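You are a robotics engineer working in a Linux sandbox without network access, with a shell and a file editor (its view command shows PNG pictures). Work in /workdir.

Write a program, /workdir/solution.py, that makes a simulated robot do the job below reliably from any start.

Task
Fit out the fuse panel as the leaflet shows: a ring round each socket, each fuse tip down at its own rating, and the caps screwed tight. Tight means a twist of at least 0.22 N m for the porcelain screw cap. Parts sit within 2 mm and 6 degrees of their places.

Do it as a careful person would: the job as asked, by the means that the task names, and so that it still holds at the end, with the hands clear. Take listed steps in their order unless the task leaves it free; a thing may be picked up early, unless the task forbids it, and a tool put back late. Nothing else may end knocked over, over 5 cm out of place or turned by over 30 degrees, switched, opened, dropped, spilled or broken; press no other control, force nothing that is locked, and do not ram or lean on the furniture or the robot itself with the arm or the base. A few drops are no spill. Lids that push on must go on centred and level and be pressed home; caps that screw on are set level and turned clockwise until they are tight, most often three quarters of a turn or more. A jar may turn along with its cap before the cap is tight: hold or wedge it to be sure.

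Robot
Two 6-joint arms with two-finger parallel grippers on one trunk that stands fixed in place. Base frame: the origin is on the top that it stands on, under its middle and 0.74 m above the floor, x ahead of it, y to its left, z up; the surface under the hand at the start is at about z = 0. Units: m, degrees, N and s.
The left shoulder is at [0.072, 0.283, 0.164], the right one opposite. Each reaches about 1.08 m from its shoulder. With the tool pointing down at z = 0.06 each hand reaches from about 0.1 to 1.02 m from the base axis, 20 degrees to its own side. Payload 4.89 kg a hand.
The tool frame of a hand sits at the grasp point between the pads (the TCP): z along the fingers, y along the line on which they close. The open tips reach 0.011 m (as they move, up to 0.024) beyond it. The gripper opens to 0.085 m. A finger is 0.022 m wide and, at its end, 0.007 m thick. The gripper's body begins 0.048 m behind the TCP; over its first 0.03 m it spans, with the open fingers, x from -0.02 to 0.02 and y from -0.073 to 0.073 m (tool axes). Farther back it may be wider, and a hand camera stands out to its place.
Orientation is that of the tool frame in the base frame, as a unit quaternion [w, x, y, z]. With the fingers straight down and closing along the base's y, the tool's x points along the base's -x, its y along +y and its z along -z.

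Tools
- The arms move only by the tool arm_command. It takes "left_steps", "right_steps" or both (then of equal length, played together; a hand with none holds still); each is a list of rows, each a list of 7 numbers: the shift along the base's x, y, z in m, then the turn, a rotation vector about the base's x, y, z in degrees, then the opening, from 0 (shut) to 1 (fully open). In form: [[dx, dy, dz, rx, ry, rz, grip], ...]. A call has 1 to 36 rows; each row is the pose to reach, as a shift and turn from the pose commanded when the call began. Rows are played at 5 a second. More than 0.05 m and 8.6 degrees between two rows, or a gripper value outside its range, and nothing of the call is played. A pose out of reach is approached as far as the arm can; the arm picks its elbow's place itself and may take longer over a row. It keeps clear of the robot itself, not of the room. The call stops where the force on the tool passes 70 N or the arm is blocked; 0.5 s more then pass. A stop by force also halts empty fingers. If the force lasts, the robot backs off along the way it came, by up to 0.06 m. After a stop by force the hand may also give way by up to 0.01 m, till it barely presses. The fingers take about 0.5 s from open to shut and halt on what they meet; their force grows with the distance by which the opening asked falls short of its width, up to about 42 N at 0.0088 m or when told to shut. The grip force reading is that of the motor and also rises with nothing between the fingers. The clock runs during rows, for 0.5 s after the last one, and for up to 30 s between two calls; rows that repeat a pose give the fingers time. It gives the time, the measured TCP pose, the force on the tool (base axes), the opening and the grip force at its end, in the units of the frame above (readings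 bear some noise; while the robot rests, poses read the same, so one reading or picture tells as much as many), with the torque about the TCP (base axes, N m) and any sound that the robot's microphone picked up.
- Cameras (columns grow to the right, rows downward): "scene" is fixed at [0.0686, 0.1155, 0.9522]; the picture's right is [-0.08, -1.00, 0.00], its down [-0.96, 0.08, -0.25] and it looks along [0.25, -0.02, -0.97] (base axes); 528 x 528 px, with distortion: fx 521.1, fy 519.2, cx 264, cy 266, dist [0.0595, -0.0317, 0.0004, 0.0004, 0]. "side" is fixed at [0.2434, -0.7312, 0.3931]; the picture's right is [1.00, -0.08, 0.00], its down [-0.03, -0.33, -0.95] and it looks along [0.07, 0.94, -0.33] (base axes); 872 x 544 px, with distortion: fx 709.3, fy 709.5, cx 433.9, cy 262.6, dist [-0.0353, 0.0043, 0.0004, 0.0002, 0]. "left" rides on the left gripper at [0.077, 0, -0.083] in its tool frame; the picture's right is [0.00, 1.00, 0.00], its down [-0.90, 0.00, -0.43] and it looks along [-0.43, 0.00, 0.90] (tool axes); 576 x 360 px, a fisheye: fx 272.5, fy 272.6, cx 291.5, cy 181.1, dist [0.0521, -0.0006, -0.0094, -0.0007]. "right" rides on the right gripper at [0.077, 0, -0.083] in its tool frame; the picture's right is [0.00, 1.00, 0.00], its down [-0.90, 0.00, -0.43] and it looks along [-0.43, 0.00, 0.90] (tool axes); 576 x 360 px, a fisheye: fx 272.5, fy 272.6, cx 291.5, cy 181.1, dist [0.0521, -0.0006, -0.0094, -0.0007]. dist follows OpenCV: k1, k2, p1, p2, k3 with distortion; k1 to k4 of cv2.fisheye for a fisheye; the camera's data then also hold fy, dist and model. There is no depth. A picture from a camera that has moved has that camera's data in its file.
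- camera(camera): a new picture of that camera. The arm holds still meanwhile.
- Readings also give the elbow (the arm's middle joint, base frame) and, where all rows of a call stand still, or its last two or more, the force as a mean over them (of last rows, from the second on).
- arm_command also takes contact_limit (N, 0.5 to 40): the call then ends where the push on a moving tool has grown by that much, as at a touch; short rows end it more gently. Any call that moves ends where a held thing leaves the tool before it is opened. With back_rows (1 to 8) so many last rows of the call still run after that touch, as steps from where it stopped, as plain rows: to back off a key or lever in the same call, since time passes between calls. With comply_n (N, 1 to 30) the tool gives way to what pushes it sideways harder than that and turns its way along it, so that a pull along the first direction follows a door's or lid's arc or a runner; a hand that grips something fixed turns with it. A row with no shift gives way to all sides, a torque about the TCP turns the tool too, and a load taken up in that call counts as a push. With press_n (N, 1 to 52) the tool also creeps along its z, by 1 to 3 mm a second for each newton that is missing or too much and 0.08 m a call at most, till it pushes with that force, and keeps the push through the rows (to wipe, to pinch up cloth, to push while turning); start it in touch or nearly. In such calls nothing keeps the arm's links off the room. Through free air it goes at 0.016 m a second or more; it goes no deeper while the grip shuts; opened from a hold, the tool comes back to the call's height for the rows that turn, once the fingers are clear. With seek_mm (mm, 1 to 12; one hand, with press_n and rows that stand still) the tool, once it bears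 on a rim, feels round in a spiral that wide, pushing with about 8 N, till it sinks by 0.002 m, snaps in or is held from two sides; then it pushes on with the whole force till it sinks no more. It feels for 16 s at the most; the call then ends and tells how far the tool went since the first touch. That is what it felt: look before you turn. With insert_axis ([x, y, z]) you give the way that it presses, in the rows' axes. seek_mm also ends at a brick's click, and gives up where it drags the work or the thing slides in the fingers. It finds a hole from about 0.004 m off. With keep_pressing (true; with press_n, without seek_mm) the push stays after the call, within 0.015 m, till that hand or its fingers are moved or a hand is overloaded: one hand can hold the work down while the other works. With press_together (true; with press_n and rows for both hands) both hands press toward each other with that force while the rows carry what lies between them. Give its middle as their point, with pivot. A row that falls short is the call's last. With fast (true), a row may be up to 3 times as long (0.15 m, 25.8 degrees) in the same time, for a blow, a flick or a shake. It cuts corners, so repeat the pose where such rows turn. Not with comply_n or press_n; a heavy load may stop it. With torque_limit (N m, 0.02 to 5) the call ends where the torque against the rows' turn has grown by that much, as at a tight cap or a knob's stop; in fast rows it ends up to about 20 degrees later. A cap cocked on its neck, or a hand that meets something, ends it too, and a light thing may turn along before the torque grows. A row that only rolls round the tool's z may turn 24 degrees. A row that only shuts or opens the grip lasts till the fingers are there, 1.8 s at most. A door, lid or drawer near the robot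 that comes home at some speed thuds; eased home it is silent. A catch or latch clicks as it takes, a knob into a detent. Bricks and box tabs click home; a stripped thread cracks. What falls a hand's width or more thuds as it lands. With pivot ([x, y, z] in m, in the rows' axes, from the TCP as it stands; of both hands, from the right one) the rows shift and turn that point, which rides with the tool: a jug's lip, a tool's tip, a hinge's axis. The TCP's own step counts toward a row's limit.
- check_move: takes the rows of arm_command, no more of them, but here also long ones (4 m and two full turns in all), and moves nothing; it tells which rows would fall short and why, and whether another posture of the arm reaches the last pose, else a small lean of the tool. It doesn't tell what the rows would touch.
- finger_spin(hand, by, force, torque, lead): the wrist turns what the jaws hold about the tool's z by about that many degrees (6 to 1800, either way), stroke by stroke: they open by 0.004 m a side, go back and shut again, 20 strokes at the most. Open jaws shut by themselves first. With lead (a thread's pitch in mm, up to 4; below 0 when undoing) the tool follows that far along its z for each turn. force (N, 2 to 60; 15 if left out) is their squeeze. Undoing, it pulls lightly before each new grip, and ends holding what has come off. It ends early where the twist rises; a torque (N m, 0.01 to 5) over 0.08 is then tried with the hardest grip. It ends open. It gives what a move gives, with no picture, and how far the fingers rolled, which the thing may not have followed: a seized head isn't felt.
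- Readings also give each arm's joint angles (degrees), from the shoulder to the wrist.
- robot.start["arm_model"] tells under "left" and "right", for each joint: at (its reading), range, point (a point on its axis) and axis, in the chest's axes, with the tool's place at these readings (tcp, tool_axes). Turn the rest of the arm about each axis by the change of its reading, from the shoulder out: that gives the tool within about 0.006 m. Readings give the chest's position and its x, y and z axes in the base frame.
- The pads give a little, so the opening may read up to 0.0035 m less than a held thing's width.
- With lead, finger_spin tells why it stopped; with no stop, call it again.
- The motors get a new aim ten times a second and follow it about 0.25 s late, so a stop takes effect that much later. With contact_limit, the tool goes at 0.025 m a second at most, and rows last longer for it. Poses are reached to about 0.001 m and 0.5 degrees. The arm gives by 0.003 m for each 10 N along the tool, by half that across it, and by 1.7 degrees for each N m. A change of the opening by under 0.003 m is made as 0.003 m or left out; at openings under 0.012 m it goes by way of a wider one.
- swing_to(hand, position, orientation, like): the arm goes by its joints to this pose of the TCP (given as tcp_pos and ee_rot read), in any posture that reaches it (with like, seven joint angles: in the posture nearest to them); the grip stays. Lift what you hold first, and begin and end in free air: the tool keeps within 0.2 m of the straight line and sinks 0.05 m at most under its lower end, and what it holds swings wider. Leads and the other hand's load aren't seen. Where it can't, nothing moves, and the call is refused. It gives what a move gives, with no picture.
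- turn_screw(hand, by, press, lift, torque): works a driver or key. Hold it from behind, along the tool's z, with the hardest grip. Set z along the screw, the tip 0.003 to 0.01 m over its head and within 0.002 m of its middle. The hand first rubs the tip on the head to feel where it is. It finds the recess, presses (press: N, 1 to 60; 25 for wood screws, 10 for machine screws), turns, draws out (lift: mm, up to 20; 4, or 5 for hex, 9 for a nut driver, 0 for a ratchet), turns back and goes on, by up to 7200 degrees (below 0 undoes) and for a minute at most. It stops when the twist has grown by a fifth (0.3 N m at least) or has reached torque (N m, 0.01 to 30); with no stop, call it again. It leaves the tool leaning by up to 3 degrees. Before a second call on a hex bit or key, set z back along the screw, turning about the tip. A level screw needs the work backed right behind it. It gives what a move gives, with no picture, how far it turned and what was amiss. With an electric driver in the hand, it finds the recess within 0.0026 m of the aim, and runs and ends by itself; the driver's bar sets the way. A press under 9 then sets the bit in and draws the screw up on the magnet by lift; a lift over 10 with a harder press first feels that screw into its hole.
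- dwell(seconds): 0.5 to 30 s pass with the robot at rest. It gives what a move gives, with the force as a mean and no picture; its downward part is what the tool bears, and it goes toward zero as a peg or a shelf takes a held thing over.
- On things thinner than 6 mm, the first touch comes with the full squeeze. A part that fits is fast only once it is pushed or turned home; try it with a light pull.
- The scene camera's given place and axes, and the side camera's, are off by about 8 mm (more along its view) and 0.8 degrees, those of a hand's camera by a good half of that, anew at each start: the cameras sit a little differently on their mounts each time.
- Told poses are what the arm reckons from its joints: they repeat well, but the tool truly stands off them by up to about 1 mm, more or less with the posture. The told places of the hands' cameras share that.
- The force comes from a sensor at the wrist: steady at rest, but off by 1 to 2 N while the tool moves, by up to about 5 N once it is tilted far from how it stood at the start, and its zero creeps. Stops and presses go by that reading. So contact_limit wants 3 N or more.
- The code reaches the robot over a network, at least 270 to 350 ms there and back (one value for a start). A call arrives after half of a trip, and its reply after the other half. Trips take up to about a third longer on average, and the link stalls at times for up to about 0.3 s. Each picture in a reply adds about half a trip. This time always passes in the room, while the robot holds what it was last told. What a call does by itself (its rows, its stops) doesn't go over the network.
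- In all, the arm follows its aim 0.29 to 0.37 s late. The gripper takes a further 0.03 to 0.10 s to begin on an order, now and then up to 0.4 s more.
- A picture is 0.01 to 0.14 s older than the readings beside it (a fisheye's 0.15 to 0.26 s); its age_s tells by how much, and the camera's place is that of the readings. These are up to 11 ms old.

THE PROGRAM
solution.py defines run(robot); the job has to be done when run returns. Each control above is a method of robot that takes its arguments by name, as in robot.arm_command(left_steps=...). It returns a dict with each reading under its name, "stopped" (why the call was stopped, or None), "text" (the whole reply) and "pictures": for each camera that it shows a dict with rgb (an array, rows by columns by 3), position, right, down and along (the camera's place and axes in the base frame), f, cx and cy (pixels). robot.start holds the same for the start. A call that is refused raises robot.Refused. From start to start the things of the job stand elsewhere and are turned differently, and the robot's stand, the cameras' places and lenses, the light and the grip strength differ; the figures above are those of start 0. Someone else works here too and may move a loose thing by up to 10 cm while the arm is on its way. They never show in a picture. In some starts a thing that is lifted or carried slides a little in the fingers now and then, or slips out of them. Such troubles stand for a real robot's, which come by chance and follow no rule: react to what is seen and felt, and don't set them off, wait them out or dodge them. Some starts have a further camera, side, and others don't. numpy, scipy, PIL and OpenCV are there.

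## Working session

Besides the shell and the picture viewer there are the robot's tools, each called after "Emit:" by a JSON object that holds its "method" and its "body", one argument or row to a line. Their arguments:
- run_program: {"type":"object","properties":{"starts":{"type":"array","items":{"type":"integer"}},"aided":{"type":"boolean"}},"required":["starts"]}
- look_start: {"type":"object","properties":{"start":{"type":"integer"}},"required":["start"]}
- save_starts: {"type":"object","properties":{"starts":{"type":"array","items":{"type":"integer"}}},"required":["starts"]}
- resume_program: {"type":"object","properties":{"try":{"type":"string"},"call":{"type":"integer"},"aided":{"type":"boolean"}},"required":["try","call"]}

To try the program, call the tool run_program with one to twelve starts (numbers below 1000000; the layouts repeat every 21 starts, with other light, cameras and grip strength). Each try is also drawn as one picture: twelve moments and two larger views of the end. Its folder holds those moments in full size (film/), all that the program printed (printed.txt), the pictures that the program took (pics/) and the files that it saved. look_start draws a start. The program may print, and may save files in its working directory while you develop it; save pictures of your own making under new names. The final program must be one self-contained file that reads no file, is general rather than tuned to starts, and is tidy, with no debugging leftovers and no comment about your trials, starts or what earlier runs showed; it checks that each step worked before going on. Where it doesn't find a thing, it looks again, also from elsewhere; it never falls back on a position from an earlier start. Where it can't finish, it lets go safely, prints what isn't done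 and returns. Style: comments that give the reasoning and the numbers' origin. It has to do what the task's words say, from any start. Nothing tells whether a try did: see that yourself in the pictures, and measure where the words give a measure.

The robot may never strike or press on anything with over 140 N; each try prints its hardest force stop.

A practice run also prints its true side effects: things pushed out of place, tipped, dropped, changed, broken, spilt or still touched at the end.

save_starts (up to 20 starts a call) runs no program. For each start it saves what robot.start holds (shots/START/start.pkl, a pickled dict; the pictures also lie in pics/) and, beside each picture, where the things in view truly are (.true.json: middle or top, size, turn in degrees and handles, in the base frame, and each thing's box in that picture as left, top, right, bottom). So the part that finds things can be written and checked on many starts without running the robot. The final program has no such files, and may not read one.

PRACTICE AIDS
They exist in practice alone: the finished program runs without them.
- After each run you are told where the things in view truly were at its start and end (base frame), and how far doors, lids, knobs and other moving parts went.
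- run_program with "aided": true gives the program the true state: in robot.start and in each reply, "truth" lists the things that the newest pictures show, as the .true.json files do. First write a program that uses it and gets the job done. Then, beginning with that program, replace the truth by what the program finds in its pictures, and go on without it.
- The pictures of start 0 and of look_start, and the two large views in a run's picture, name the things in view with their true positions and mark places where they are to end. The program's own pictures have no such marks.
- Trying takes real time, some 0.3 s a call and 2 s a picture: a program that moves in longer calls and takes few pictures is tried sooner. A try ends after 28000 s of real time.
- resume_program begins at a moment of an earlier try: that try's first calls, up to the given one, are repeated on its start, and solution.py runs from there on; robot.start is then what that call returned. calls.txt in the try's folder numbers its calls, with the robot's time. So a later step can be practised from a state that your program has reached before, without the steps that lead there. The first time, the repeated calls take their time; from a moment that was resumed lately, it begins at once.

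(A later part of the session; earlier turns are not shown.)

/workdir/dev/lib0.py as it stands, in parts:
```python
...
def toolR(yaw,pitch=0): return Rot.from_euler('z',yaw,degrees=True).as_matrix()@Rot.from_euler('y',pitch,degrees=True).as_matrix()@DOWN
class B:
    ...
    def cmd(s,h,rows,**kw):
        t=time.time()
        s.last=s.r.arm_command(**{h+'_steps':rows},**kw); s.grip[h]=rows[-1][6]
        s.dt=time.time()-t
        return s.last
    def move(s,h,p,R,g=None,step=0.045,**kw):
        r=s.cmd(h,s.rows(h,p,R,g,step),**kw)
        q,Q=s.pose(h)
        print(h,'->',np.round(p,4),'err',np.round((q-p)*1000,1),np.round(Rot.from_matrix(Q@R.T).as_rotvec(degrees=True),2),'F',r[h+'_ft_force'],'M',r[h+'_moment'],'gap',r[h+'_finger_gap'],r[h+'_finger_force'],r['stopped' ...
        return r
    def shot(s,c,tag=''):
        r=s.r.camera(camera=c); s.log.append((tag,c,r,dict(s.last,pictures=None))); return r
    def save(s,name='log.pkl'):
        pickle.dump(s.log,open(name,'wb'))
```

View /workdir/view/a.png

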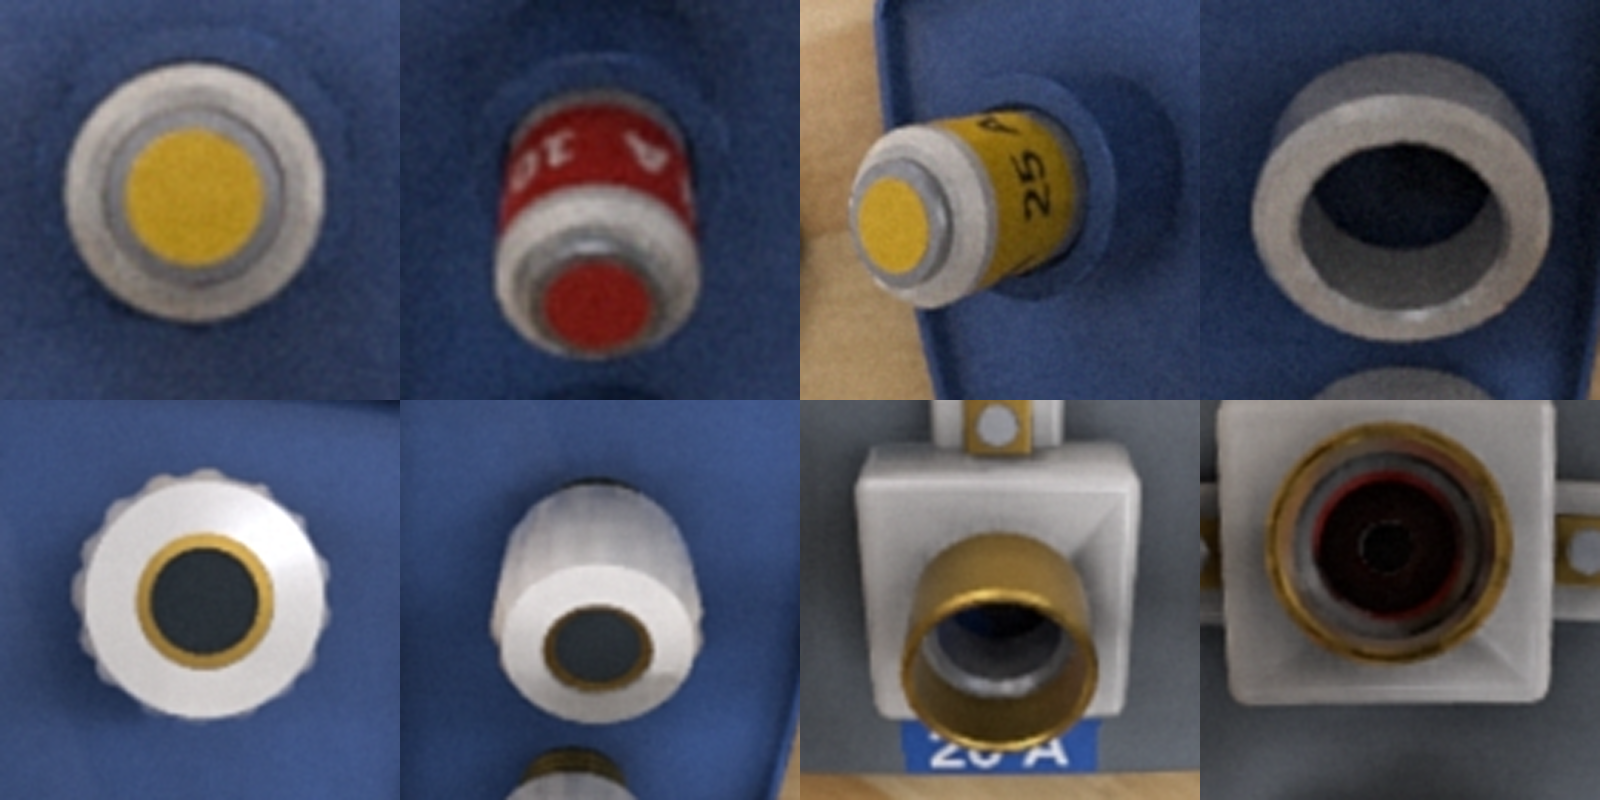

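```bash
cd /workdir; cat > dev/cam0.py <<'E'
import numpy as np, cv2, json
from scipy.spatial.transform import Rotation as Rot
from scipy.optimize import least_squares
from scipy import ndimage as ndi
class View:
    def __init__(s,p):
        s.rgb=p['rgb']; s.pos=np.array(p['position'],float)
        A=np.array([p['right'],p['down'],p['along']],float).T
        U,_,V=np.linalg.svd(A); s.R=U@V; s.pos0=s.pos.copy(); s.R0=s.R.copy()
        s.f=np.array([p['f'],p.get('fy',p['f'])]); s.c=np.array([p['cx'],p['cy']]); s.d=np.array(p.get('dist',[0]*5),float); s.fish=p.get('model')=='fisheye'
    def corr(s,m):
        s.pos=s.pos0+s.R0@m[:3]; s.R=s.R0@Rot.from_rotvec(m[3:6]).as_matrix(); return s
    def project(s,P):
        q=(np.asarray(P)-s.pos)@s.R
        if s.fish:
            r=np.hypot(q[...,0],q[...,1])+1e-12; t=np.arctan2(r,q[...,2]); t2=t*t; k=s.d
            u=q[...,:2]*(t*(1+t2*(k[0]+t2*(k[1]+t2*(k[2]+t2*k[3]))))/r)[...,None]
        else:
            x=q[...,0]/q[...,2]; y=q[...,1]/q[...,2]; r2=x*x+y*y; k=s.d
            g=1+r2*(k[0]+r2*(k[1]+r2*k[4]))
            u=np.stack([x*g+2*k[2]*x*y+k[3]*(r2+2*x*x),y*g+k[2]*(r2+2*y*y)+2*k[3]*x*y],-1)
        return u*s.f+s.c
    def plane(s,c,half,res):
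        g=np.arange(-half,half+res/2,res); X,Y=np.meshgrid(g,g)
        P=np.stack([c[0]+X,c[1]+Y,np.full_like(X,c[2])],-1); uv=s.project(P).astype(np.float32)
        return cv2.remap(s.rgb,uv[...,0],uv[...,1],cv2.INTER_CUBIC)
def load(path):
    p=json.load(open(path+'.json')); p['rgb']=cv2.imread(path+'.png')[...,::-1].copy(); return View(p)
def grid(im,half,res,step=0.005):
    im=im.copy(); n=im.shape[0]
    for k in np.arange(-20,21):
        u=int(round((half+k*step)/res))
        if 0<=u<n:
            cv2.line(im,(u,0),(u,12 if k%2==0 else 6),(0,255,0),1); cv2.line(im,(0,u),(12 if k%2==0 else 6,u),(0,255,0),1)
    cv2.drawMarker(im,(n//2,n//2),(0,255,0),0,10,1)
    return im
E
python3 - <<'E'
import sys; sys.path.insert(0,'dev')
from cam0 import *
d='runs/004_start0/pics/'
def circ(v,c,r0,ch,sign,span=0.002):
    c=np.array(c,float); a=np.linspace(0,2*np.pi,90,endpoint=False); e=np.stack([np.cos(a),np.sin(a),0*a],-1)
    img=v.rgb.astype(np.float32)@np.array(ch,np.float32)
    for sp in (span*2,span,span/2,span/2):
        t=np.linspace(-sp,sp,41); P=c+e[:,None]*(r0+t)[None,:,None]; uv=v.project(P)
        I=ndi.map_coordinates(img,[uv[...,1],uv[...,0]],order=3); g=sign*ndi.gaussian_filter1d(I,2,axis=1,order=1,mode='nearest')
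        k=g.argmax(1); Q=c+e*(r0+t[k])[:,None]
        s=least_squares(lambda x:np.hypot(Q[:,0]-x[0],Q[:,1]-x[1])-x[2],[c[0],c[1],r0],loss='cauchy',f_scale=0.0002)
        c[:2]=s.x[:2]; r0=s.x[2]
    return np.round(c*1000,2),round(r0*1000,2),round(np.median(abs(s.fun))*1000,3)
def prof(v,c,rmax):
    a=np.linspace(0,2*np.pi,90,endpoint=False); e=np.stack([np.cos(a),np.sin(a),0*a],-1)
    t=np.arange(0,rmax,0.0005); uv=v.project(np.array(c)/1000+e[:,None]*t[None,:,None])
    return [(round(r*1000,1),tuple(int(np.median(ndi.map_coordinates(v.rgb[...,k].astype(float),[uv[:,i,1],uv[:,i,0]],order=1))) for k in range(3))) for i,r in enumerate(t)]
for n in ('006','008','010','013'):
    v=load(d+n+'_left'); print(n,np.round(v.pos,3),'ring in',circ(v,[.311,.266,.024],.016,[1,0,0],1,0.003),'out',circ(v,[.311,.266,.024],.023,[1,0,0],-1,0.003),'fuse',circ(v,[.241,.194,.054],.0048,[1,0,-1],-1,0.003))
v=load(d+'059_right')
for c in ([.236,-.218,.046],[.306,-.223,.046]): print('cap',circ(v,c,.0065,[1,0,0],1,0.003))
ims=[]
for n,c in (('077_right',[.335,-.068,.054]),('071_right',[.285,-.012,.054]),('065_right',[.285,-.012,.054]),('085_right',[.285,-.012,.054])):
    ims.append(grid(load(d+n).plane(c,.04,.0002),.04,.0002))
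cv2.imwrite('view/a.png',np.hstack(ims)[...,::-1])
E
```

```text
006 [0.283 0.231 0.333] ring in (array([310.71, 265.8 ,  24.  ]), np.float64(16.74), np.float64(0.208)) out (array([310.71, 265.39,  24.  ]), np.float64(24.65), np.float64(0.15)) fuse (array([238.79, 191.56,  54.  ]), np.float64(5.3), np.float64(0.088))
008 [0.254 0.23  0.204] ring in (array([313.58, 267.  ,  24.  ]), np.float64(17.15), np.float64(0.15)) out (array([313.29, 266.88,  24.  ]), np.float64(25.13), np.float64(0.079)) fuse (array([239.97, 190.8 ,  54.  ]), np.float64(5.75), np.float64(0.065))
010 [0.234 0.195 0.163] ring in (array([315.43, 269.81,  24.  ]), np.float64(17.32), np.float64(0.088)) out (array([314.86, 269.49,  24.  ]), np.float64(25.38), np.float64(0.081)) fuse (array([241.51, 193.61,  54.  ]), np.float64(5.96), np.float64(0.002))
013 [0.234 0.267 0.143] ring in (array([316.71, 265.66,  24.  ]), np.float64(17.55), np.float64(0.086)) out (array([316.03, 265.73,  24.  ]), np.float64(25.65), np.float64(0.079)) fuse (array([246.75, 242.89,  54.  ]), np.float64(46.86), np.float64(0.591))
cap (array([ 236.66, -216.09,   46.  ]), np.float64(7.51), np.float64(0.063))
cap (array([ 311.71, -221.64,   46.  ]), np.float64(9.43), np.float64(0.077))
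```

View /workdir/view/a.png

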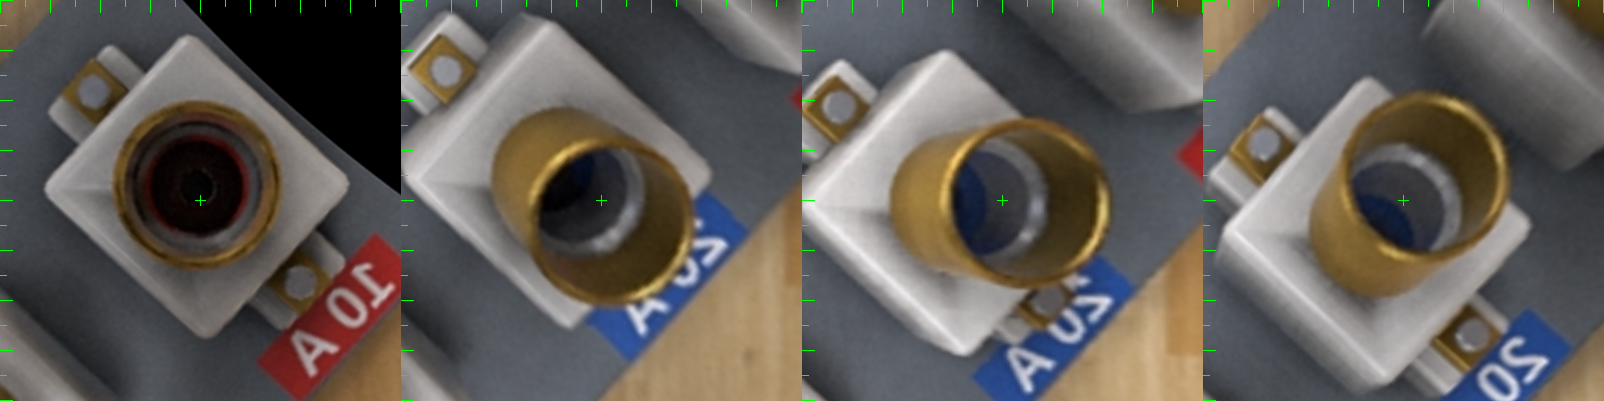

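```bash
cd /workdir; cat >> dev/lib0.py <<'E'
def fk(model,q,chest=(0,0,0.164)):
    p=np.array(model['tcp'],float); R=np.array(model['tool_axes'],float).T
    for k in range(6,-1,-1):
        a=np.array(model['axis'][k],float)
        if not a.any(): continue
        T=Rot.from_rotvec(a/np.linalg.norm(a)*np.radians(q[k]-model['at'][k])).as_matrix(); o=np.array(model['point'][k])
        p=o+T@(p-o); R=T@R
    return p+chest,R
def quat(R):
    x,y,z,w=Rot.from_matrix(R).as_quat(); return [float(w),float(x),float(y),float(z)]
def park(b):
    m=b.r.start['arm_model']['left']
    q1=b.last['left_joint angles'][0]
    for q in ([q1,-15,0,90,75,90,0],[-60,-10,0,65,55,90,0],[-100,-5,0,50,45,90,0],[-145,0,0,45,45,90,0]):
        p,R=fk(m,q)
        try:
            b.last=b.r.swing_to(hand='left',position=[float(v) for v in p],orientation=quat(R),like=[float(v) for v in q])
            print('park',np.round(p,3),b.last['left_tcp_pos'],b.last['left_joint angles'],b.last['stopped'],b.last['time'])
        except b.r.Refused as e: print('refused',e)
E
cat dev/lib0.py - > solution.py <<'E'
def run(robot):
    b=B(robot)
    park(b)
    b.move('right',[0.35,-0.1,0.3],toolR(0))
    b.move('right',[0.25,0.2,0.25],toolR(90)); b.shot('right','tray'); b.shot('scene'); b.shot('side')
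    import re
    for tgt in ([0.145,0.21,0.028],[0.145,0.27,0.028],[0.147,0.319,0.028],[0.16,0.34,0.028],[0.216,0.34,0.028],[0.257,0.345,0.028],[0.381,0.266,0.03],[0.14,-0.035,0.06]):
        out=[]
        for yaw in (-90,-45,0,45,90,135,180,225):
            mid=b.rows('right',[0.28,0.15,0.25],toolR((yaw+90)/2),step=9,turn=999)
            rows=mid+b.rows('right',[tgt[0],tgt[1],0.15],toolR(yaw+0.1),step=9,turn=999)+b.rows('right',tgt,toolR(yaw+0.1),step=9,turn=999)
            r=robot.check_move(right_steps=rows)
            t=r['text']; m=re.search(r'\(row (\d): (.*?); short by ([\d.]+)',t)
            out.append(f"{yaw}:"+(f"{m[1]} {m[2][-9:]} {m[3]}" if m else 'ok'))
            if not m: ok=r
        print(tgt,' | '.join(out))
    print(ok)
    b.save()
E
```

```text
(no output)
```

Emit:
{"method": "run_program", "body": {
  "starts": [20],
  "aided": true
}}

```text
start 20: the program ran to its end; ended at 40 s after 73 calls; force stops 0; side effects: none; picture: runs/005_start20/film.png
truly, at the start (base frame, m): fuse panel middle [0.278, -0.024, 0.027], turned 42.0 degrees; porcelain ring middle [0.147, 0.319, 0.01], turned 108.0 degrees; ten amp fuse middle [0.311, 0.194, 0.029], turned -90.0 degrees; porcelain ring middle [0.311, 0.266, 0.014], turned -90.0 degrees; twenty amp fuse middle [0.381, 0.194, 0.029], turned -90.0 degrees; porcelain ring middle [0.381, 0.266, 0.014], turned -90.0 degrees; twenty-five amp fuse middle [0.241, 0.194, 0.029], turned -90.0 degrees; porcelain screw cap middle [0.227, -0.246, 0.025], turned 89.0 degrees; porcelain screw cap middle [0.297, -0.248, 0.025], turned 89.0 degrees; porcelain screw cap middle [0.367, -0.249, 0.025], turned 89.0 degrees; box of crimp lugs middle [0.738, -0.015, 0.2], turned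 -91.0 degrees; box of terminals middle [0.748, -0.169, 0.215], turned -90.0 degrees; fuse panel leaflet middle [0.557, -0.032, 0.133], turned -91.0 degrees; box of crimp lugs middle [0.738, -0.016, 0.16], turned -90.0 degrees; box of terminals middle [0.748, -0.167, 0.165], turned -91.0 degrees; box of crimp lugs middle [0.738, 0.417, 0.16], turned -91.0 degrees
truly, at the end (base frame, m): fuse panel middle [0.278, -0.024, 0.027], turned 42.0 degrees; porcelain ring middle [0.147, 0.319, 0.01], turned 108.0 degrees; ten amp fuse middle [0.311, 0.194, 0.029], turned -90.0 degrees; porcelain ring middle [0.311, 0.266, 0.014], turned -90.0 degrees; twenty amp fuse middle [0.381, 0.194, 0.029], turned -90.0 degrees; porcelain ring middle [0.381, 0.266, 0.014], turned -90.0 degrees; twenty-five amp fuse middle [0.241, 0.194, 0.029], turned -90.0 degrees; porcelain screw cap middle [0.227, -0.246, 0.025], turned 89.0 degrees; porcelain screw cap middle [0.297, -0.248, 0.025], turned 89.0 degrees; porcelain screw cap middle [0.367, -0.249, 0.025], turned 89.0 degrees; fuse tray middle [0.311, 0.23, 0.014], turned -90.0 degrees; orange work t-shirt middle [0.273, 0.519, 0.04], its own corners (two of the hem, then the upper outer ends) [[0.152, 0.522, 0.002], [0.282, 0.531, 0.002], [0.176, 0.406, 0.009], [0.188, 0.583, 0.001]], the middle of its top edge [0.388, 0.493, 0.005], 14% lying open; fuse panel leaflet middle [0.557, -0.032, 0.133], turned -91.0 degrees
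.028] -90:2 shoulder) 0.022 | -45:ok | 0:ok | 45:ok | 90:ok | 135:ok | 180:ok | 225:ok
[0.381, 0.266, 0.03] -90:2 shoulder) 0.027 | -45:ok | 0:ok | 45:ok | 90:ok | 135:ok | 180:ok | 225:ok
[0.14, -0.035, 0.06] -90:2 shoulder) 0.033 | -45:ok | 0:ok | 45:ok | 90:ok | 135:ok | 180:ok | 225:ok
{'stopped': None, 'text': 'every row is in reach', 'every row is in reach': '', 'truth': [{'name': 'fuse panel', 'centre': [0.278, -0.024, 0.027], 'size': [0.25, 0.12, 0.054], 'yaw': 42.0, 'tilt': 0, 'foot_top_z': [0.0, 0.054]}, {'name': 'porcelain ring', 'centre': [0.147, 0.319, 0.01], 'size': [0.048, 0.048, 0.02], 'yaw': 108.0, 'tilt': 0, 'foot_top_z': [0.0, 0.02]}, {'name': 'ten amp fuse', 'centre': [0.311, 0.194, 0.029], 'size': [0.021, 0.021, 0.05], 'yaw': -90.0, 'tilt': 0, 'foot_top_z': [0.004, 0.054]}, {'name': 'porcelain ring', 'centre': [0.311, 0.266, 0.014], 'size': [0.048, 0.048, 0.02], 'yaw': -90.0, 'tilt': 0, 'foot_top_z': [0.004, 0.024]}, {'name': 'twenty amp fuse', 'centre': [0.381, 0.194, 0.029], 'size': [0.021, 0.021, 0.05], 'yaw': -90.0, 'tilt': 0, 'foot_top_z': [0.004, 0.054]}, {'name': 'porcelain ring', 'centre': [0.381, 0.266, 0.014], 'size': [0.048, 0.048, 0.02], 'yaw': -90.0, 'tilt': 0, 'foot_top_z': [0.004, 0.024]}, {'name': 'twenty-five amp fuse', 'centre': [0.241, 0.194, 0.029], 'size': [0.021, 0.021, 0.05], 'yaw': -90.0, 'tilt': 0, 'foot_top_z': [0.004, 0.054]}, {'name': 'porcelain screw cap', 'centre': [0.227, -0.246, 0.025], 'size': [0.035, 0.035, 0.042], 'yaw': 89.0, 'tilt': 0, 'foot_top_z': [0.004, 0.046]}, {'name': 'porcelain screw cap', 'centre': [0.297, -0.248, 0.025], 'size': [0.035, 0.035, 0.042], 'yaw': 89.0, 'tilt': 0, 'foot_top_z': [0.004, 0.046]}, {'name': 'porcelain screw cap', 'centre': [0.367, -0.249, 0.025], 'size': [0.035, 0.035, 0.042], 'yaw':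 89.0, 'tilt': 0, 'foot_top_z': [0.004, 0.046]}, {'name': 'fuse tray', 'centre': [0.311, 0.23, 0.014], 'size': [0.15, 0.22, 0.028], 'yaw': -90.0, 'tilt': 0, 'foot_top_z': [0.0, 0.028]}, {'name': 'orange work t-shirt', 'centre': [0.273, 0.519, 0.04], 'corners': [[0.14, 0.595, 0.013], [0.194, 0.388, 0.007], [0.386, 0.465, 0.006], [0.335, 0.602, 0.054]], 'top_z': 0.121, 'own_corners': [[0.152, 0.522, 0.002], [0.282, 0.531, 0.002], [0.176, 0.406, 0.009], [0.188, 0.583, 0.001]], 'lies_open': 0.14, 'neck': [0.388, 0.493, 0.005]}, {'name': 'fuse panel leaflet', 'centre': [0.557, -0.032, 0.133], 'size': [0.42, 0.193, 0.265], 'yaw': -91.0, 'tilt': 0, 'foot_top_z': [0.0, 0.265]}], 'pictures': {}}
```

```bash
cd /workdir; head -14 runs/005_start20/printed.txt | cut -c1-260; python3 - <<'E'
import cv2, numpy as np, glob
f=sorted(glob.glob('runs/005_start20/pics/0*[1-9]_*.png'))+sorted(glob.glob('runs/005_start20/pics/010_*.png')); print(f)
ims=[cv2.imread(k) for k in f]
ims=[cv2.resize(a,(a.shape[1]*400//a.shape[0],400)) for a in ims]
cv2.imwrite('view/a.png',np.hstack(ims))
E
```

```text
park [0.441 0.325 0.434] [0.4403, 0.3255, 0.4338] [-5.9, -15.1, 0.0, 90.1, 75.2, 90.1, 0.0] None 1.5
park [0.35  0.654 0.565] [0.349, 0.6541, 0.5652] [-60.1, -10.0, 0.0, 64.9, 54.8, 89.9, -0.1] None 3.7
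park [0.133 0.778 0.623] [0.1327, 0.7782, 0.6223] [-100.2, -5.0, 0.0, 50.0, 44.9, 89.7, -0.1] None 5.7
park [-0.172  0.746  0.624] [-0.1729, 0.7461, 0.6241] [-145.2, 0.2, 0.0, 44.7, 44.6, 89.7, -0.3] None 7.9
right -> [ 0.35 -0.1   0.3 ] err [0. 0. 0.] [ 0.11 -0.23  0.  ] F [0.3, 0.0, 0.7] M [0.01, 0.06, -0.01] gap 0.0851 0.2 None [] t 9.9 6.2
right -> [0.25 0.2  0.25] err [-0.3 -0.3  0.5] [-0.16 -0.32  0.16] F [-0.2, -0.6, 0.3] M [0.1, -0.03, 0.01] gap 0.0851 0.1 None [] t 13.3 2.6
[0.145, 0.21, 0.028] -90:2 shoulder) 0.016 | -45:ok | 0:ok | 45:ok | 90:ok | 135:ok | 180:ok | 225:ok
[0.145, 0.27, 0.028] -90:2 shoulder) 0.015 | -45:3 other arm 0.032 | 0:ok | 45:3 ot's body 0.014 | 90:ok | 135:ok | 180:ok | 225:3 ot's body 0.014
[0.147, 0.319, 0.028] -90:2 shoulder) 0.019 | -45:2 other arm 0.01 | 0:2 other arm 0.009 | 45:2 other arm 0.019 | 90:3 ot's body 0.061 | 135:3 other arm 0.061 | 180:2 other arm 0.006 | 225:2 other arm 0.02
[0.16, 0.34, 0.028] -90:2 other arm 0.026 | -45:2 other arm 0.018 | 0:2 other arm 0.006 | 45:2 other arm 0.029 | 90:3 other arm 0.121 | 135:3 other arm 0.102 | 180:2 other arm 0.004 | 225:2 other arm 0.028
[0.216, 0.34, 0.028] -90:2 shoulder) 0.02 | -45:3 other arm 0.081 | 0:ok | 45:ok | 90:ok | 135:ok | 180:ok | 225:ok
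[0.257, 0.345, 0.028] -90:2 shoulder) 0.022 | -45:ok | 0:ok | 45:ok | 90:ok | 135:ok | 180:ok | 225:ok
[0.381, 0.266, 0.03] -90:2 shoulder) 0.027 | -45:ok | 0:ok | 45:ok | 90:ok | 135:ok | 180:ok | 225:ok
[0.14, -0.035, 0.06] -90:2 shoulder) 0.033 | -45:ok | 0:ok | 45:ok | 90:ok | 135:ok | 180:ok | 225:ok
['runs/005_start20/pics/009_right.png', 'runs/005_start20/pics/011_side.png', 'runs/005_start20/pics/010_scene.png']
```

View /workdir/view/a.png

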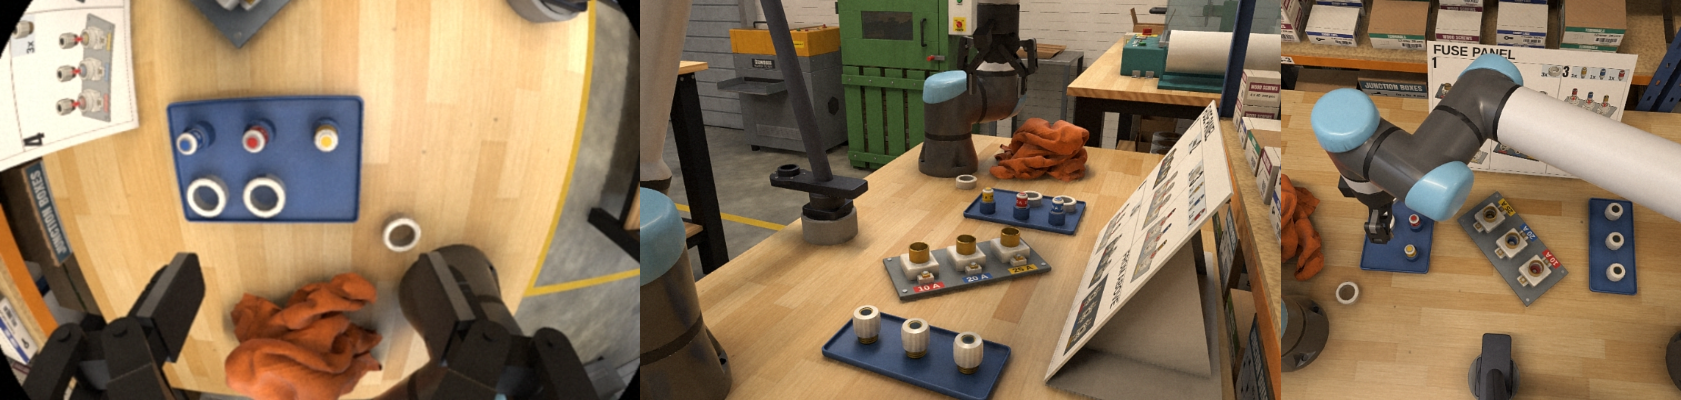

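```bash
cd /workdir; cat dev/lib0.py - > solution.py <<'E'
def run(robot):
    b=B(robot); H='right'
    T={}
    for t in robot.start['truth']: T.setdefault(t['name'],[]).append(t)
    park(b)
    b.move('right',[0.35,-0.1,0.3],toolR(0))
    b.move('right',[0.25,0.2,0.25],toolR(90))
    import re
    for tgt in ([0.147,0.319,0.028],[0.16,0.34,0.028],[0.185,0.329,0.028],[0.145,0.29,0.028]):
      for dy in (0,-25,25):
        out=[]; yaw=np.degrees(np.arctan2(.42-tgt[1],.06-tgt[0]))+dy
        for pitch in (0,-5,-10,-15,-20):
            R=toolR(yaw,pitch)
            rows=b.rows('right',np.array(tgt)-R[:,2]*.1,R,step=9,turn=999)+b.rows('right',tgt,R,step=9,turn=999)
            t=robot.check_move(right_steps=rows)['text']; m=re.search(r'\(row (\d): (.*?); short by ([\d.]+)',t)
            out.append(f"{pitch}:"+(f"{m[1]} {m[2][-9:]} {m[3]}" if m else 'ok'))
        print(tgt,dy,' | '.join(out))
    pan=T['fuse panel'][0]; a=np.radians(pan['yaw']); ax=np.array([np.cos(a),np.sin(a)]); S=np.array(pan['centre'][:2])
    Rs=toolR(pan['yaw'])
    def P(xy,z): return [xy[0],xy[1],z]
    def grip(g): b.cmd(H,[[0,0,0,0,0,0,g]]*2); print('grip',b.last['right_finger_gap'],b.last['right_finger_force'],b.last['right_ft_force'])
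    # ring
    c=[.311,.266]; R=toolR(90)
    b.move(H,P(c,.1),R,.7); b.move(H,P(c,.031),R,step=.02,contact_limit=8); grip(0); b.shot(H,'ringgrip')
    b.move(H,P(c,.12),R); b.move(H,P(S,.12),Rs); b.move(H,P(S,.09),Rs); b.shot(H,'ringover')
    b.move(H,P(S,.05),Rs,step=.004,contact_limit=5); b.shot(H,'ringdown'); b.shot('side')
    grip(.7); b.move(H,P(S,.12),Rs); b.shot(H,'ringdone'); print([t for t in b.log[-1][2]['truth'] if 'ring' in t['name'] or t['name']=='fuse panel'])
    c=T['twenty amp fuse'][0]['centre']; R=toolR(0)
    b.move(H,P(c,.12),R,.45); b.move(H,P(c,.062),R,step=.02,contact_limit=8); grip(0); b.shot(H,'fusegrip')
    b.move(H,P(c,.13),R); b.move(H,P(S,.13),Rs); b.move(H,P(S,.12),Rs); b.shot(H,'fuseover'); b.shot('side')
    b.move(H,P(S,.06),Rs,step=.004,contact_limit=5); b.shot(H,'fusedown'); b.shot('side'); print([t for t in b.log[-1][2]['truth'] if 'twenty amp' in t['name']])
    grip(.45); b.move(H,P(S,.12),Rs); b.shot(H,'fusedone'); print([t for t in b.log[-1][2]['truth'] if 'twenty amp' in t['name'] or t['name']=='fuse panel'])
    c=T['porcelain screw cap'][1]['centre']; R=toolR(90)
    b.move(H,P(c,.12),R,.6); b.move(H,P(c,.045),R,step=.02,contact_limit=8); grip(0); b.shot(H,'capgrip')
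    Rs=toolR(170)
    b.move(H,P(c,.13),R); b.move(H,P(S,.13),Rs); b.move(H,P(S,.115),Rs); b.shot(H,'capover'); b.shot('side')
    b.move(H,P(S,.06),Rs,step=.004,contact_limit=5); b.shot(H,'capdown'); b.shot('side'); print([t for t in b.log[-1][2]['truth'] if 'cap' in t['name']])
    b.save()
E
```

```text
(no output)
```

Emit:
{"method": "run_program", "body": {
  "starts": [20],
  "aided": true
}}

```text
start 20: the program ran to its end; ended at 99 s after 107 calls; force stops 0; side effects: fb cap1 is still touched; picture: runs/006_start20/film.png
truly, at the start (base frame, m): fuse panel middle [0.278, -0.024, 0.027], turned 42.0 degrees; porcelain ring middle [0.147, 0.319, 0.01], turned 108.0 degrees; ten amp fuse middle [0.311, 0.194, 0.029], turned -90.0 degrees; porcelain ring middle [0.311, 0.266, 0.014], turned -90.0 degrees; twenty amp fuse middle [0.381, 0.194, 0.029], turned -90.0 degrees; porcelain ring middle [0.381, 0.266, 0.014], turned -90.0 degrees; twenty-five amp fuse middle [0.241, 0.194, 0.029], turned -90.0 degrees; porcelain screw cap middle [0.227, -0.246, 0.025], turned 89.0 degrees; porcelain screw cap middle [0.297, -0.248, 0.025], turned 89.0 degrees; porcelain screw cap middle [0.367, -0.249, 0.025], turned 89.0 degrees; box of crimp lugs middle [0.738, -0.015, 0.2], turned -91.0 degrees; box of terminals middle [0.748, -0.169, 0.215], turned -90.0 degrees; fuse panel leaflet middle [0.557, -0.032, 0.133], turned -91.0 degrees; box of crimp lugs middle [0.738, -0.016, 0.16], turned -90.0 degrees; box of terminals middle [0.748, -0.167, 0.165], turned -91.0 degrees; box of crimp lugs middle [0.738, 0.417, 0.16], turned -91.0 degrees
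truly, at the end (base frame, m): fuse panel middle [0.278, -0.024, 0.027], turned 42.0 degrees; porcelain ring middle [0.147, 0.319, 0.01], turned 108.0 degrees; ten amp fuse middle [0.311, 0.194, 0.029], turned -90.0 degrees; porcelain ring middle [0.277, -0.024, 0.042], turned -138.0 degrees; twenty amp fuse middle [0.278, -0.024, 0.041], turned -48.0 degrees; porcelain ring middle [0.381, 0.266, 0.014], turned -90.0 degrees; twenty-five amp fuse middle [0.241, 0.194, 0.029], turned -90.0 degrees; porcelain screw cap middle [0.228, -0.246, 0.025], turned 89.0 degrees; porcelain screw cap middle [0.278, -0.024, 0.072], turned 169.0 degrees; porcelain screw cap middle [0.367, -0.249, 0.025], turned 89.0 degrees; fuse cap tray middle [0.297, -0.248, 0.006], turned -91.0 degrees; fuse tray middle [0.311, 0.23, 0.014], turned -90.0 degrees; fuse panel leaflet middle [0.557, -0.032, 0.133], turned -91.0 degrees
02, 0.0] gap 0.0213 43.1 stopped in row 14 (right hand): the force on the tool changed by as much as was asked; the commanded pose now lies on the row's line, as far along as the tool got [] t 75.8 7.1
[{'name': 'twenty amp fuse', 'centre': [0.278, -0.024, 0.045], 'size': [0.021, 0.021, 0.05], 'yaw': -48.0, 'tilt': 0, 'foot_top_z': [0.02, 0.07]}]
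grip 0.0389 0.0 [-0.3, -0.2, 0.9]
right -> [ 0.278 -0.024  0.12 ] err [ 0.3  0.3 -0.3] [ 0.04 -0.11  0.09] F [-0.4, -0.2, -0.1] M [0.02, -0.05, 0.0] gap 0.0389 0.1 None [] t 79.6 1.4
[{'name': 'fuse panel', 'centre': [0.278, -0.024, 0.027], 'size': [0.25, 0.12, 0.054], 'yaw': 42.0, 'tilt': 0, 'foot_top_z': [0.0, 0.054]}, {'name': 'twenty amp fuse', 'centre': [0.278, -0.024, 0.041], 'size': [0.021, 0.021, 0.05], 'yaw': -48.0, 'tilt': 0, 'foot_top_z': [0.016, 0.066]}]
right -> [ 0.297 -0.248  0.12 ] err [-0.7  0.3 -0.2] [ 0.16 -0.   -0.16] F [-0.4, 0.1, 0.3] M [-0.01, -0.04, 0.02] gap 0.0507 0.0 None [] t 82.3 2.0
right -> [ 0.297 -0.248  0.045] err [ 0.  -0.4  0.7] [-0.16  0.   -0.08] F [-0.3, -0.5, 0.8] M [0.05, -0.04, 0.02] gap 0.0507 0.0 None [] t 86.3 4.3
grip 0.0347 43.1 [-0.6, -0.2, 1.2]
right -> [ 0.297 -0.248  0.13 ] err [-0.2 -0.4 -1.2] [-0.08 -0.08 -0.08] F [-0.1, -0.3, -0.4] M [0.03, 0.0, -0.01] gap 0.0347 43.0 None [] t 89.9 2.4
right -> [ 0.278 -0.024  0.13 ] err [0.6 0.5 0.4] [-0.14 -0.33  0.24] F [-0.3, -0.7, 0.0] M [0.09, -0.04, 0.01] gap 0.0347 43.2 None [] t 93.1 4.1
right -> [ 0.278 -0.024  0.115] err [-0.3 -0.3  0.1] [0.14 0.33 0.24] F [-0.1, -0.3, 0.6] M [0.04, -0.01, 0.02] gap 0.0347 42.3 None [] t 94.4 2.3
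right -> [ 0.278 -0.024  0.06 ] err [ 0.5 -0.5 32.7] [0.24 0.09 0.24] F [-0.6, -0.9, 1.6] M [0.04, -0.06, 0.0] gap 0.0347 42.8 stopped in row 8 (right hand): the force on the tool changed by as much as was asked; the commanded pose now lies on the row's line, as far along as the tool got [] t 98.0 5.1
[{'name': 'porcelain screw cap', 'centre': [0.228, -0.246, 0.025], 'size': [0.035, 0.035, 0.042], 'yaw': 89.0, 'tilt': 0, 'foot_top_z': [0.004, 0.046]}, {'name': 'porcelain screw cap', 'centre': [0.278, -0.024, 0.072], 'size': [0.035, 0.035, 0.042], 'yaw': 169.0, 'tilt': 0, 'foot_top_z': [0.051, 0.093]}, {'name': 'porcelain screw cap', 'centre': [0.367, -0.249, 0.025], 'size': [0.035, 0.035, 0.042], 'yaw': 89.0, 'tilt': 0, 'foot_top_z': [0.004, 0.046]}, {'name': 'fuse cap tray', 'centre': [0.297, -0.248, 0.006], 'size': [0.1, 0.22, 0.011], 'yaw': -91.0, 'tilt': 0, 'foot_top_z': [0.0, 0.011]}]
```

```bash
cd /workdir; sed -n '7,40p' runs/006_start20/printed.txt | sed 's/the force on the tool changed.*got//; s/right -> //' | cut -c1-200; tail -8 runs/006_start20/calls.txt | cut -c1-150; cat > dev/sheet.py <<'E'
import cv2, numpy as np, pickle, sys
def sheet(ims,cols,out='view/a.png'):
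    h,w=ims[0].shape[:2]; ims=[cv2.resize(a,(w,h)) for a in ims]
    while len(ims)%cols: ims.append(np.zeros_like(ims[0]))
    cv2.imwrite(out,np.vstack([np.hstack(ims[i:i+cols]) for i in range(0,len(ims),cols)])[...,::-1])
E
python3 - <<'E'
import sys; sys.path.insert(0,'dev')
from sheet import *
L=pickle.load(open('runs/006_start20/log.pkl','rb'))
ims=[]
for tag,c,r,_ in L:
    a=r['pictures'][c]['rgb']
    if c=='right':
        a=np.ascontiguousarray(a[110:360,160:430]); cv2.putText(a,tag,(3,15),0,.5,(255,0,255),1); ims.append(cv2.resize(a,None,fx=1.1,fy=1.1))
    else: ims.append(a[230:420,360:565])
sheet(ims,6)
E
```

```text
[0.147, 0.319, 0.028] 0 0:ok | -5:ok | -10:ok | -15:ok | -20:ok
[0.147, 0.319, 0.028] -25 0:2 other arm 0.07 | -5:ok | -10:ok | -15:ok | -20:ok
[0.147, 0.319, 0.028] 25 0:2 other arm 0.05 | -5:ok | -10:ok | -15:ok | -20:ok
[0.16, 0.34, 0.028] 0 0:2 other arm 0.101 | -5:ok | -10:ok | -15:ok | -20:ok
[0.16, 0.34, 0.028] -25 0:2 other arm 0.102 | -5:ok | -10:ok | -15:ok | -20:ok
[0.16, 0.34, 0.028] 25 0:2 other arm 0.097 | -5:ok | -10:ok | -15:ok | -20:ok
[0.185, 0.329, 0.028] 0 0:ok | -5:ok | -10:ok | -15:ok | -20:ok
[0.185, 0.329, 0.028] -25 0:ok | -5:ok | -10:ok | -15:ok | -20:ok
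[0.185, 0.329, 0.028] 25 0:ok | -5:ok | -10:ok | -15:ok | -20:ok
[0.145, 0.29, 0.028] 0 0:ok | -5:ok | -10:ok | -15:ok | -20:ok
[0.145, 0.29, 0.028] -25 0:ok | -5:ok | -10:ok | -15:ok | -20:ok
[0.145, 0.29, 0.028] 25 0:ok | -5:ok | -10:ok | -15:ok | -20:ok
[0.311 0.266 0.1  ] err [ 0.  -0.8 -0.1] [-0.24  0.08 -0.16] F [-0.2, -0.4, 0.7] M [0.05, -0.04, 0.01] gap 0.0599 0.1 None [] t 38.0 1.5
[0.311 0.266 0.031] err [0.3 0.2 0.5] [-0.08 -0.08 -0.16] F [-0.2, -0.6, 0.7] M [0.09, -0.04, 0.04] gap 0.0599 0.1 None [] t 41.8 2.9
grip 0.0479 43.0 [-0.3, -0.5, 0.7]
[0.311 0.266 0.12 ] err [-0.2  0.4 -0.3] [ 0.    0.   -0.32] F [-0.2, 0.0, -0.5] M [-0.01, -0.02, 0.01] gap 0.0479 42.6 None [] t 46.0 3.3
[ 0.278 -0.024  0.12 ] err [ 0.  -0.5 -0.5] [ 0.15 -0.07  0.2 ] F [-0.2, 0.1, 0.0] M [-0.02, -0.02, 0.0] gap 0.0479 42.9 None [] t 48.5 3.6
[ 0.278 -0.024  0.09 ] err [0.8 0.  1.1] [-0.17 -0.19 -0.16] F [-0.5, -0.1, 0.5] M [0.01, -0.07, 0.01] gap 0.0479 43.2 None [] t 49.7 2.7
[ 0.278 -0.024  0.05 ] err [-0.5  0.4  9.2] [ 0.25 -0.02  0.31] F [-0.3, -0.2, 1.6] M [-0.01, -0.04, 0.03] gap 0.0479 42.7 stopped in row 11 (right hand):  [] t 53.2 6.0
grip 0.0596 0.0 [-0.1, -0.2, 1.0]
[ 0.278 -0.024  0.12 ] err [ 0.  -0.1 -0.5] [-0.15  0.07 -0.06] F [-0.2, -0.2, -0.1] M [0.04, -0.02, 0.0] gap 0.0596 0.1 None [] t 57.5 1.8
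[{'name': 'fuse panel', 'centre': [0.278, -0.024, 0.027], 'size': [0.25, 0.12, 0.054], 'yaw': 42.0, 'tilt': 0, 'foot_top_z': [0.0, 0.054]}, {'name': 'porcelain ring', 'centre': [0.147, 0.319, 0.01], '
[0.381 0.194 0.12 ] err [-0.2  0.4  0. ] [-0.11  0.34 -0.11] F [-0.3, -0.2, 0.7] M [0.03, -0.05, 0.01] gap 0.0389 0.1 None [] t 60.3 2.7
[0.381 0.194 0.062] err [-0.1 -0.1  0.9] [ 0.11 -0.23 -0.11] F [-0.4, -0.1, 0.9] M [0.03, -0.03, 0.02] gap 0.0389 0.0 None [] t 63.8 4.0
grip 0.0213 42.6 [-0.3, -0.4, 1.4]
[0.381 0.194 0.13 ] err [ 0.  -0.2 -0.6] [ 0.11 -0.23 -0.11] F [-0.4, 0.0, -0.5] M [0.0, -0.06, -0.01] gap 0.0213 42.7 None [] t 67.4 2.6
[ 0.278 -0.024  0.13 ] err [ 0.1 -0.3 -0.5] [-0.04  0.11  0.31] F [-0.1, 0.3, 0.1] M [-0.05, 0.0, 0.01] gap 0.0213 42.8 None [] t 69.6 4.2
[ 0.278 -0.024  0.12 ] err [0.  0.4 0. ] [-0.04  0.11 -0.31] F [-0.3, 0.1, 0.5] M [-0.02, -0.02, 0.01] gap 0.0213 42.8 None [] t 70.9 1.9
[ 0.278 -0.024  0.06 ] err [ 0.3  0.2 18.7] [0.   0.   0.09] F [0.0, -0.2, 1.4] M [0.04, -0.02, 0.0] gap 0.0213 43.1 stopped in row 14 (right hand):  [] t 75.8 7.1
[{'name': 'twenty amp fuse', 'centre': [0.278, -0.024, 0.045], 'size': [0.021, 0.021, 0.05], 'yaw': -48.0, 'tilt': 0, 'foot_top_z': [0.02, 0.07]}]
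grip 0.0389 0.0 [-0.3, -0.2, 0.9]
[ 0.278 -0.024  0.12 ] err [ 0.3  0.3 -0.3] [ 0.04 -0.11  0.09] F [-0.4, -0.2, -0.1] M [0.02, -0.05, 0.0] gap 0.0389 0.1 None [] t 79.6 1.4
[{'name': 'fuse panel', 'centre': [0.278, -0.024, 0.027], 'size': [0.25, 0.12, 0.054], 'yaw': 42.0, 'tilt': 0, 'foot_top_z': [0.0, 0.054]}, {'name': 'twenty amp fuse', 'centre': [0.278, -0.024, 0.041]
[ 0.297 -0.248  0.12 ] err [-0.7  0.3 -0.2] [ 0.16 -0.   -0.16] F [-0.4, 0.1, 0.3] M [-0.01, -0.04, 0.02] gap 0.0507 0.0 None [] t 82.3 2.0
100 89.9 s arm_command
101 93.1 s arm_command
102 94.4 s arm_command
103 94.7 s camera
104 95.2 s camera
105 98.0 s arm_command
106 98.5 s camera
107 99.0 s camera
```

View /workdir/view/a.png

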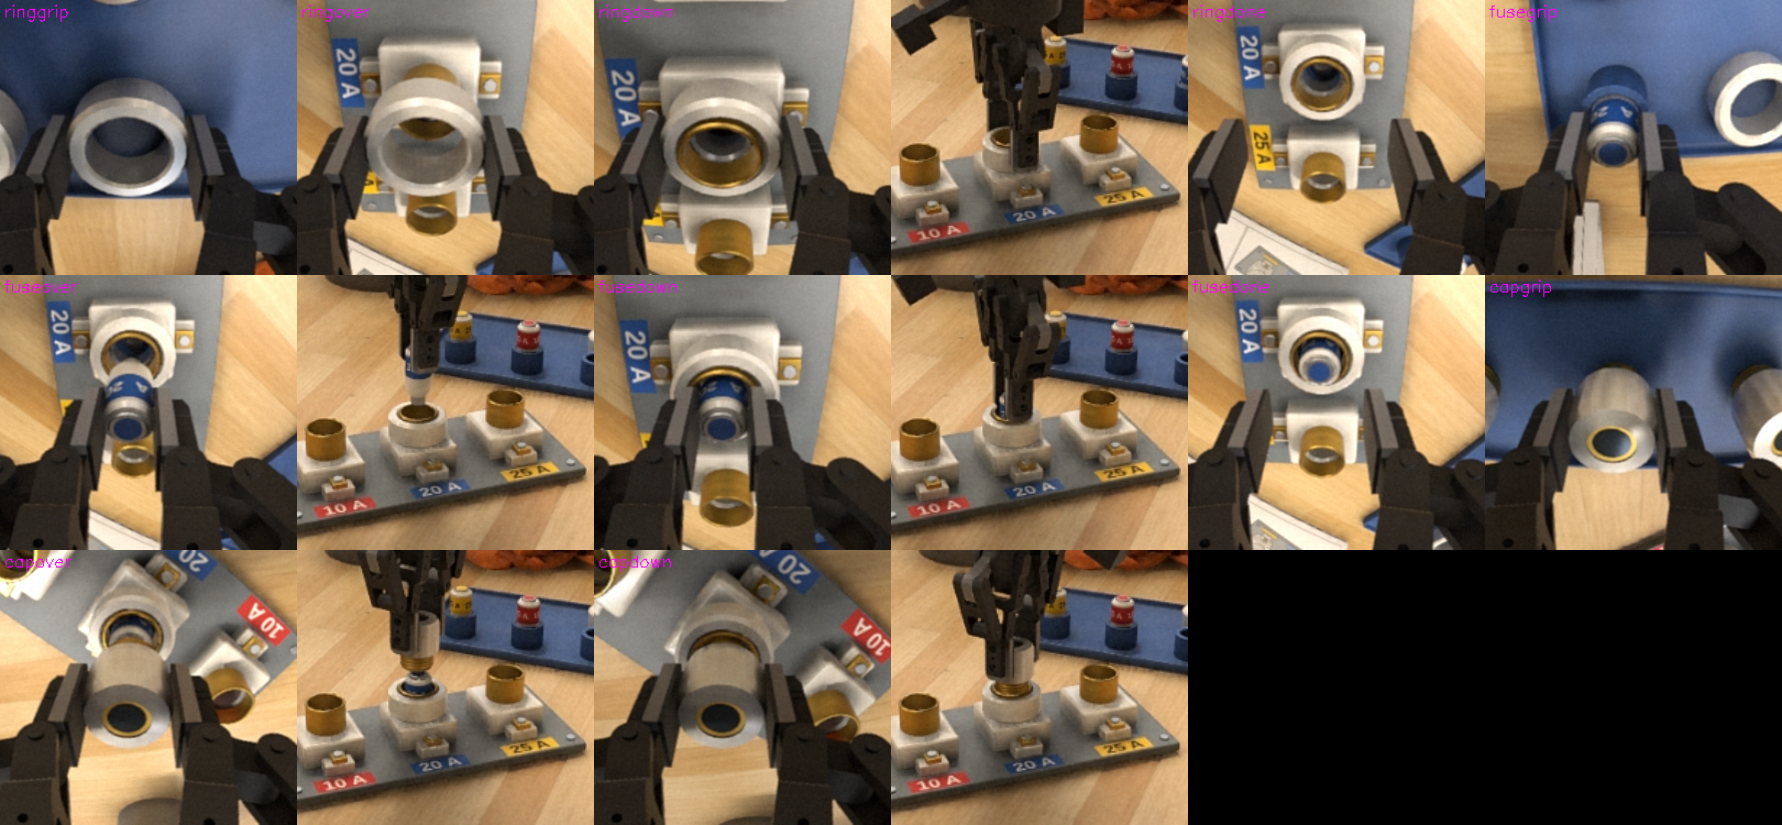

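```bash
cd /workdir; cat dev/lib0.py - > solution.py <<'E'
def run(robot):
    class R0: pass
    b=B.__new__(B); b.r=robot; b.log=[]; b.grip={'right':0,'left':1}; H='right'
    b.cmd(H,[[0,0,0,0,0,0,0]])
    def show():
        r=b.last; print(r['time'],r['right_tcp_pos'],'F',r['right_ft_force'],'M',r['right_moment'],'q6',r['right_joint angles'][6],r['right_finger_gap'],r['stopped'],[k+': '+str(r[k]) for k in r if not k.startswith(('left','right','chest','time','stopped','text','truth','pictures'))])
    def tr():
        r=b.shot('side'); print('   ',[(t['name'][-6:],t['centre'],t['yaw'],t['tilt']) for t in r['truth'] if t['name']=='fuse panel' or (t['centre'][2]>.035 and t['centre'][0]<.4 and abs(t['centre'][1])<.15)])
    show()
    b.cmd(H,[[0,0,0,0,0,0,0]]*3,press_n=6); show(); tr()
    for stroke in range(4):
      for k in range(5):
        b.cmd(H,[[0,0,0,0,0,-10*j,0] for j in range(1,7)],press_n=6,torque_limit=0.35); show()
        if b.last['stopped']: break
      tr()
      if b.last['stopped']: break
      b.cmd(H,[[0,0,0,0,0,0,.55]]); show()
      b.cmd(H,[[0,0,0,0,0,20*j,.55] for j in range(1,16)]); show()
      b.cmd(H,[[0,0,0,0,0,0,0]]); show(); tr()
    robot.dwell(seconds=1)
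    b.cmd(H,[[0,0,0,0,0,0,0]]*3); show()
    for k in range(4):
        b.cmd(H,[[0,0,0,0,0,-1.*j,0] for j in range(1,3)]+[[0,0,0,0,0,-2.,0]]*2); show()
    tr()
    b.cmd(H,[[0,0,0,0,0,0,.55]]); show(); tr()
    b.cmd(H,[[0,0,0.04,0,0,0,.55]]); show(); tr(); b.shot(H,'done')
    b.save()
E
```

```text
(no output)
```

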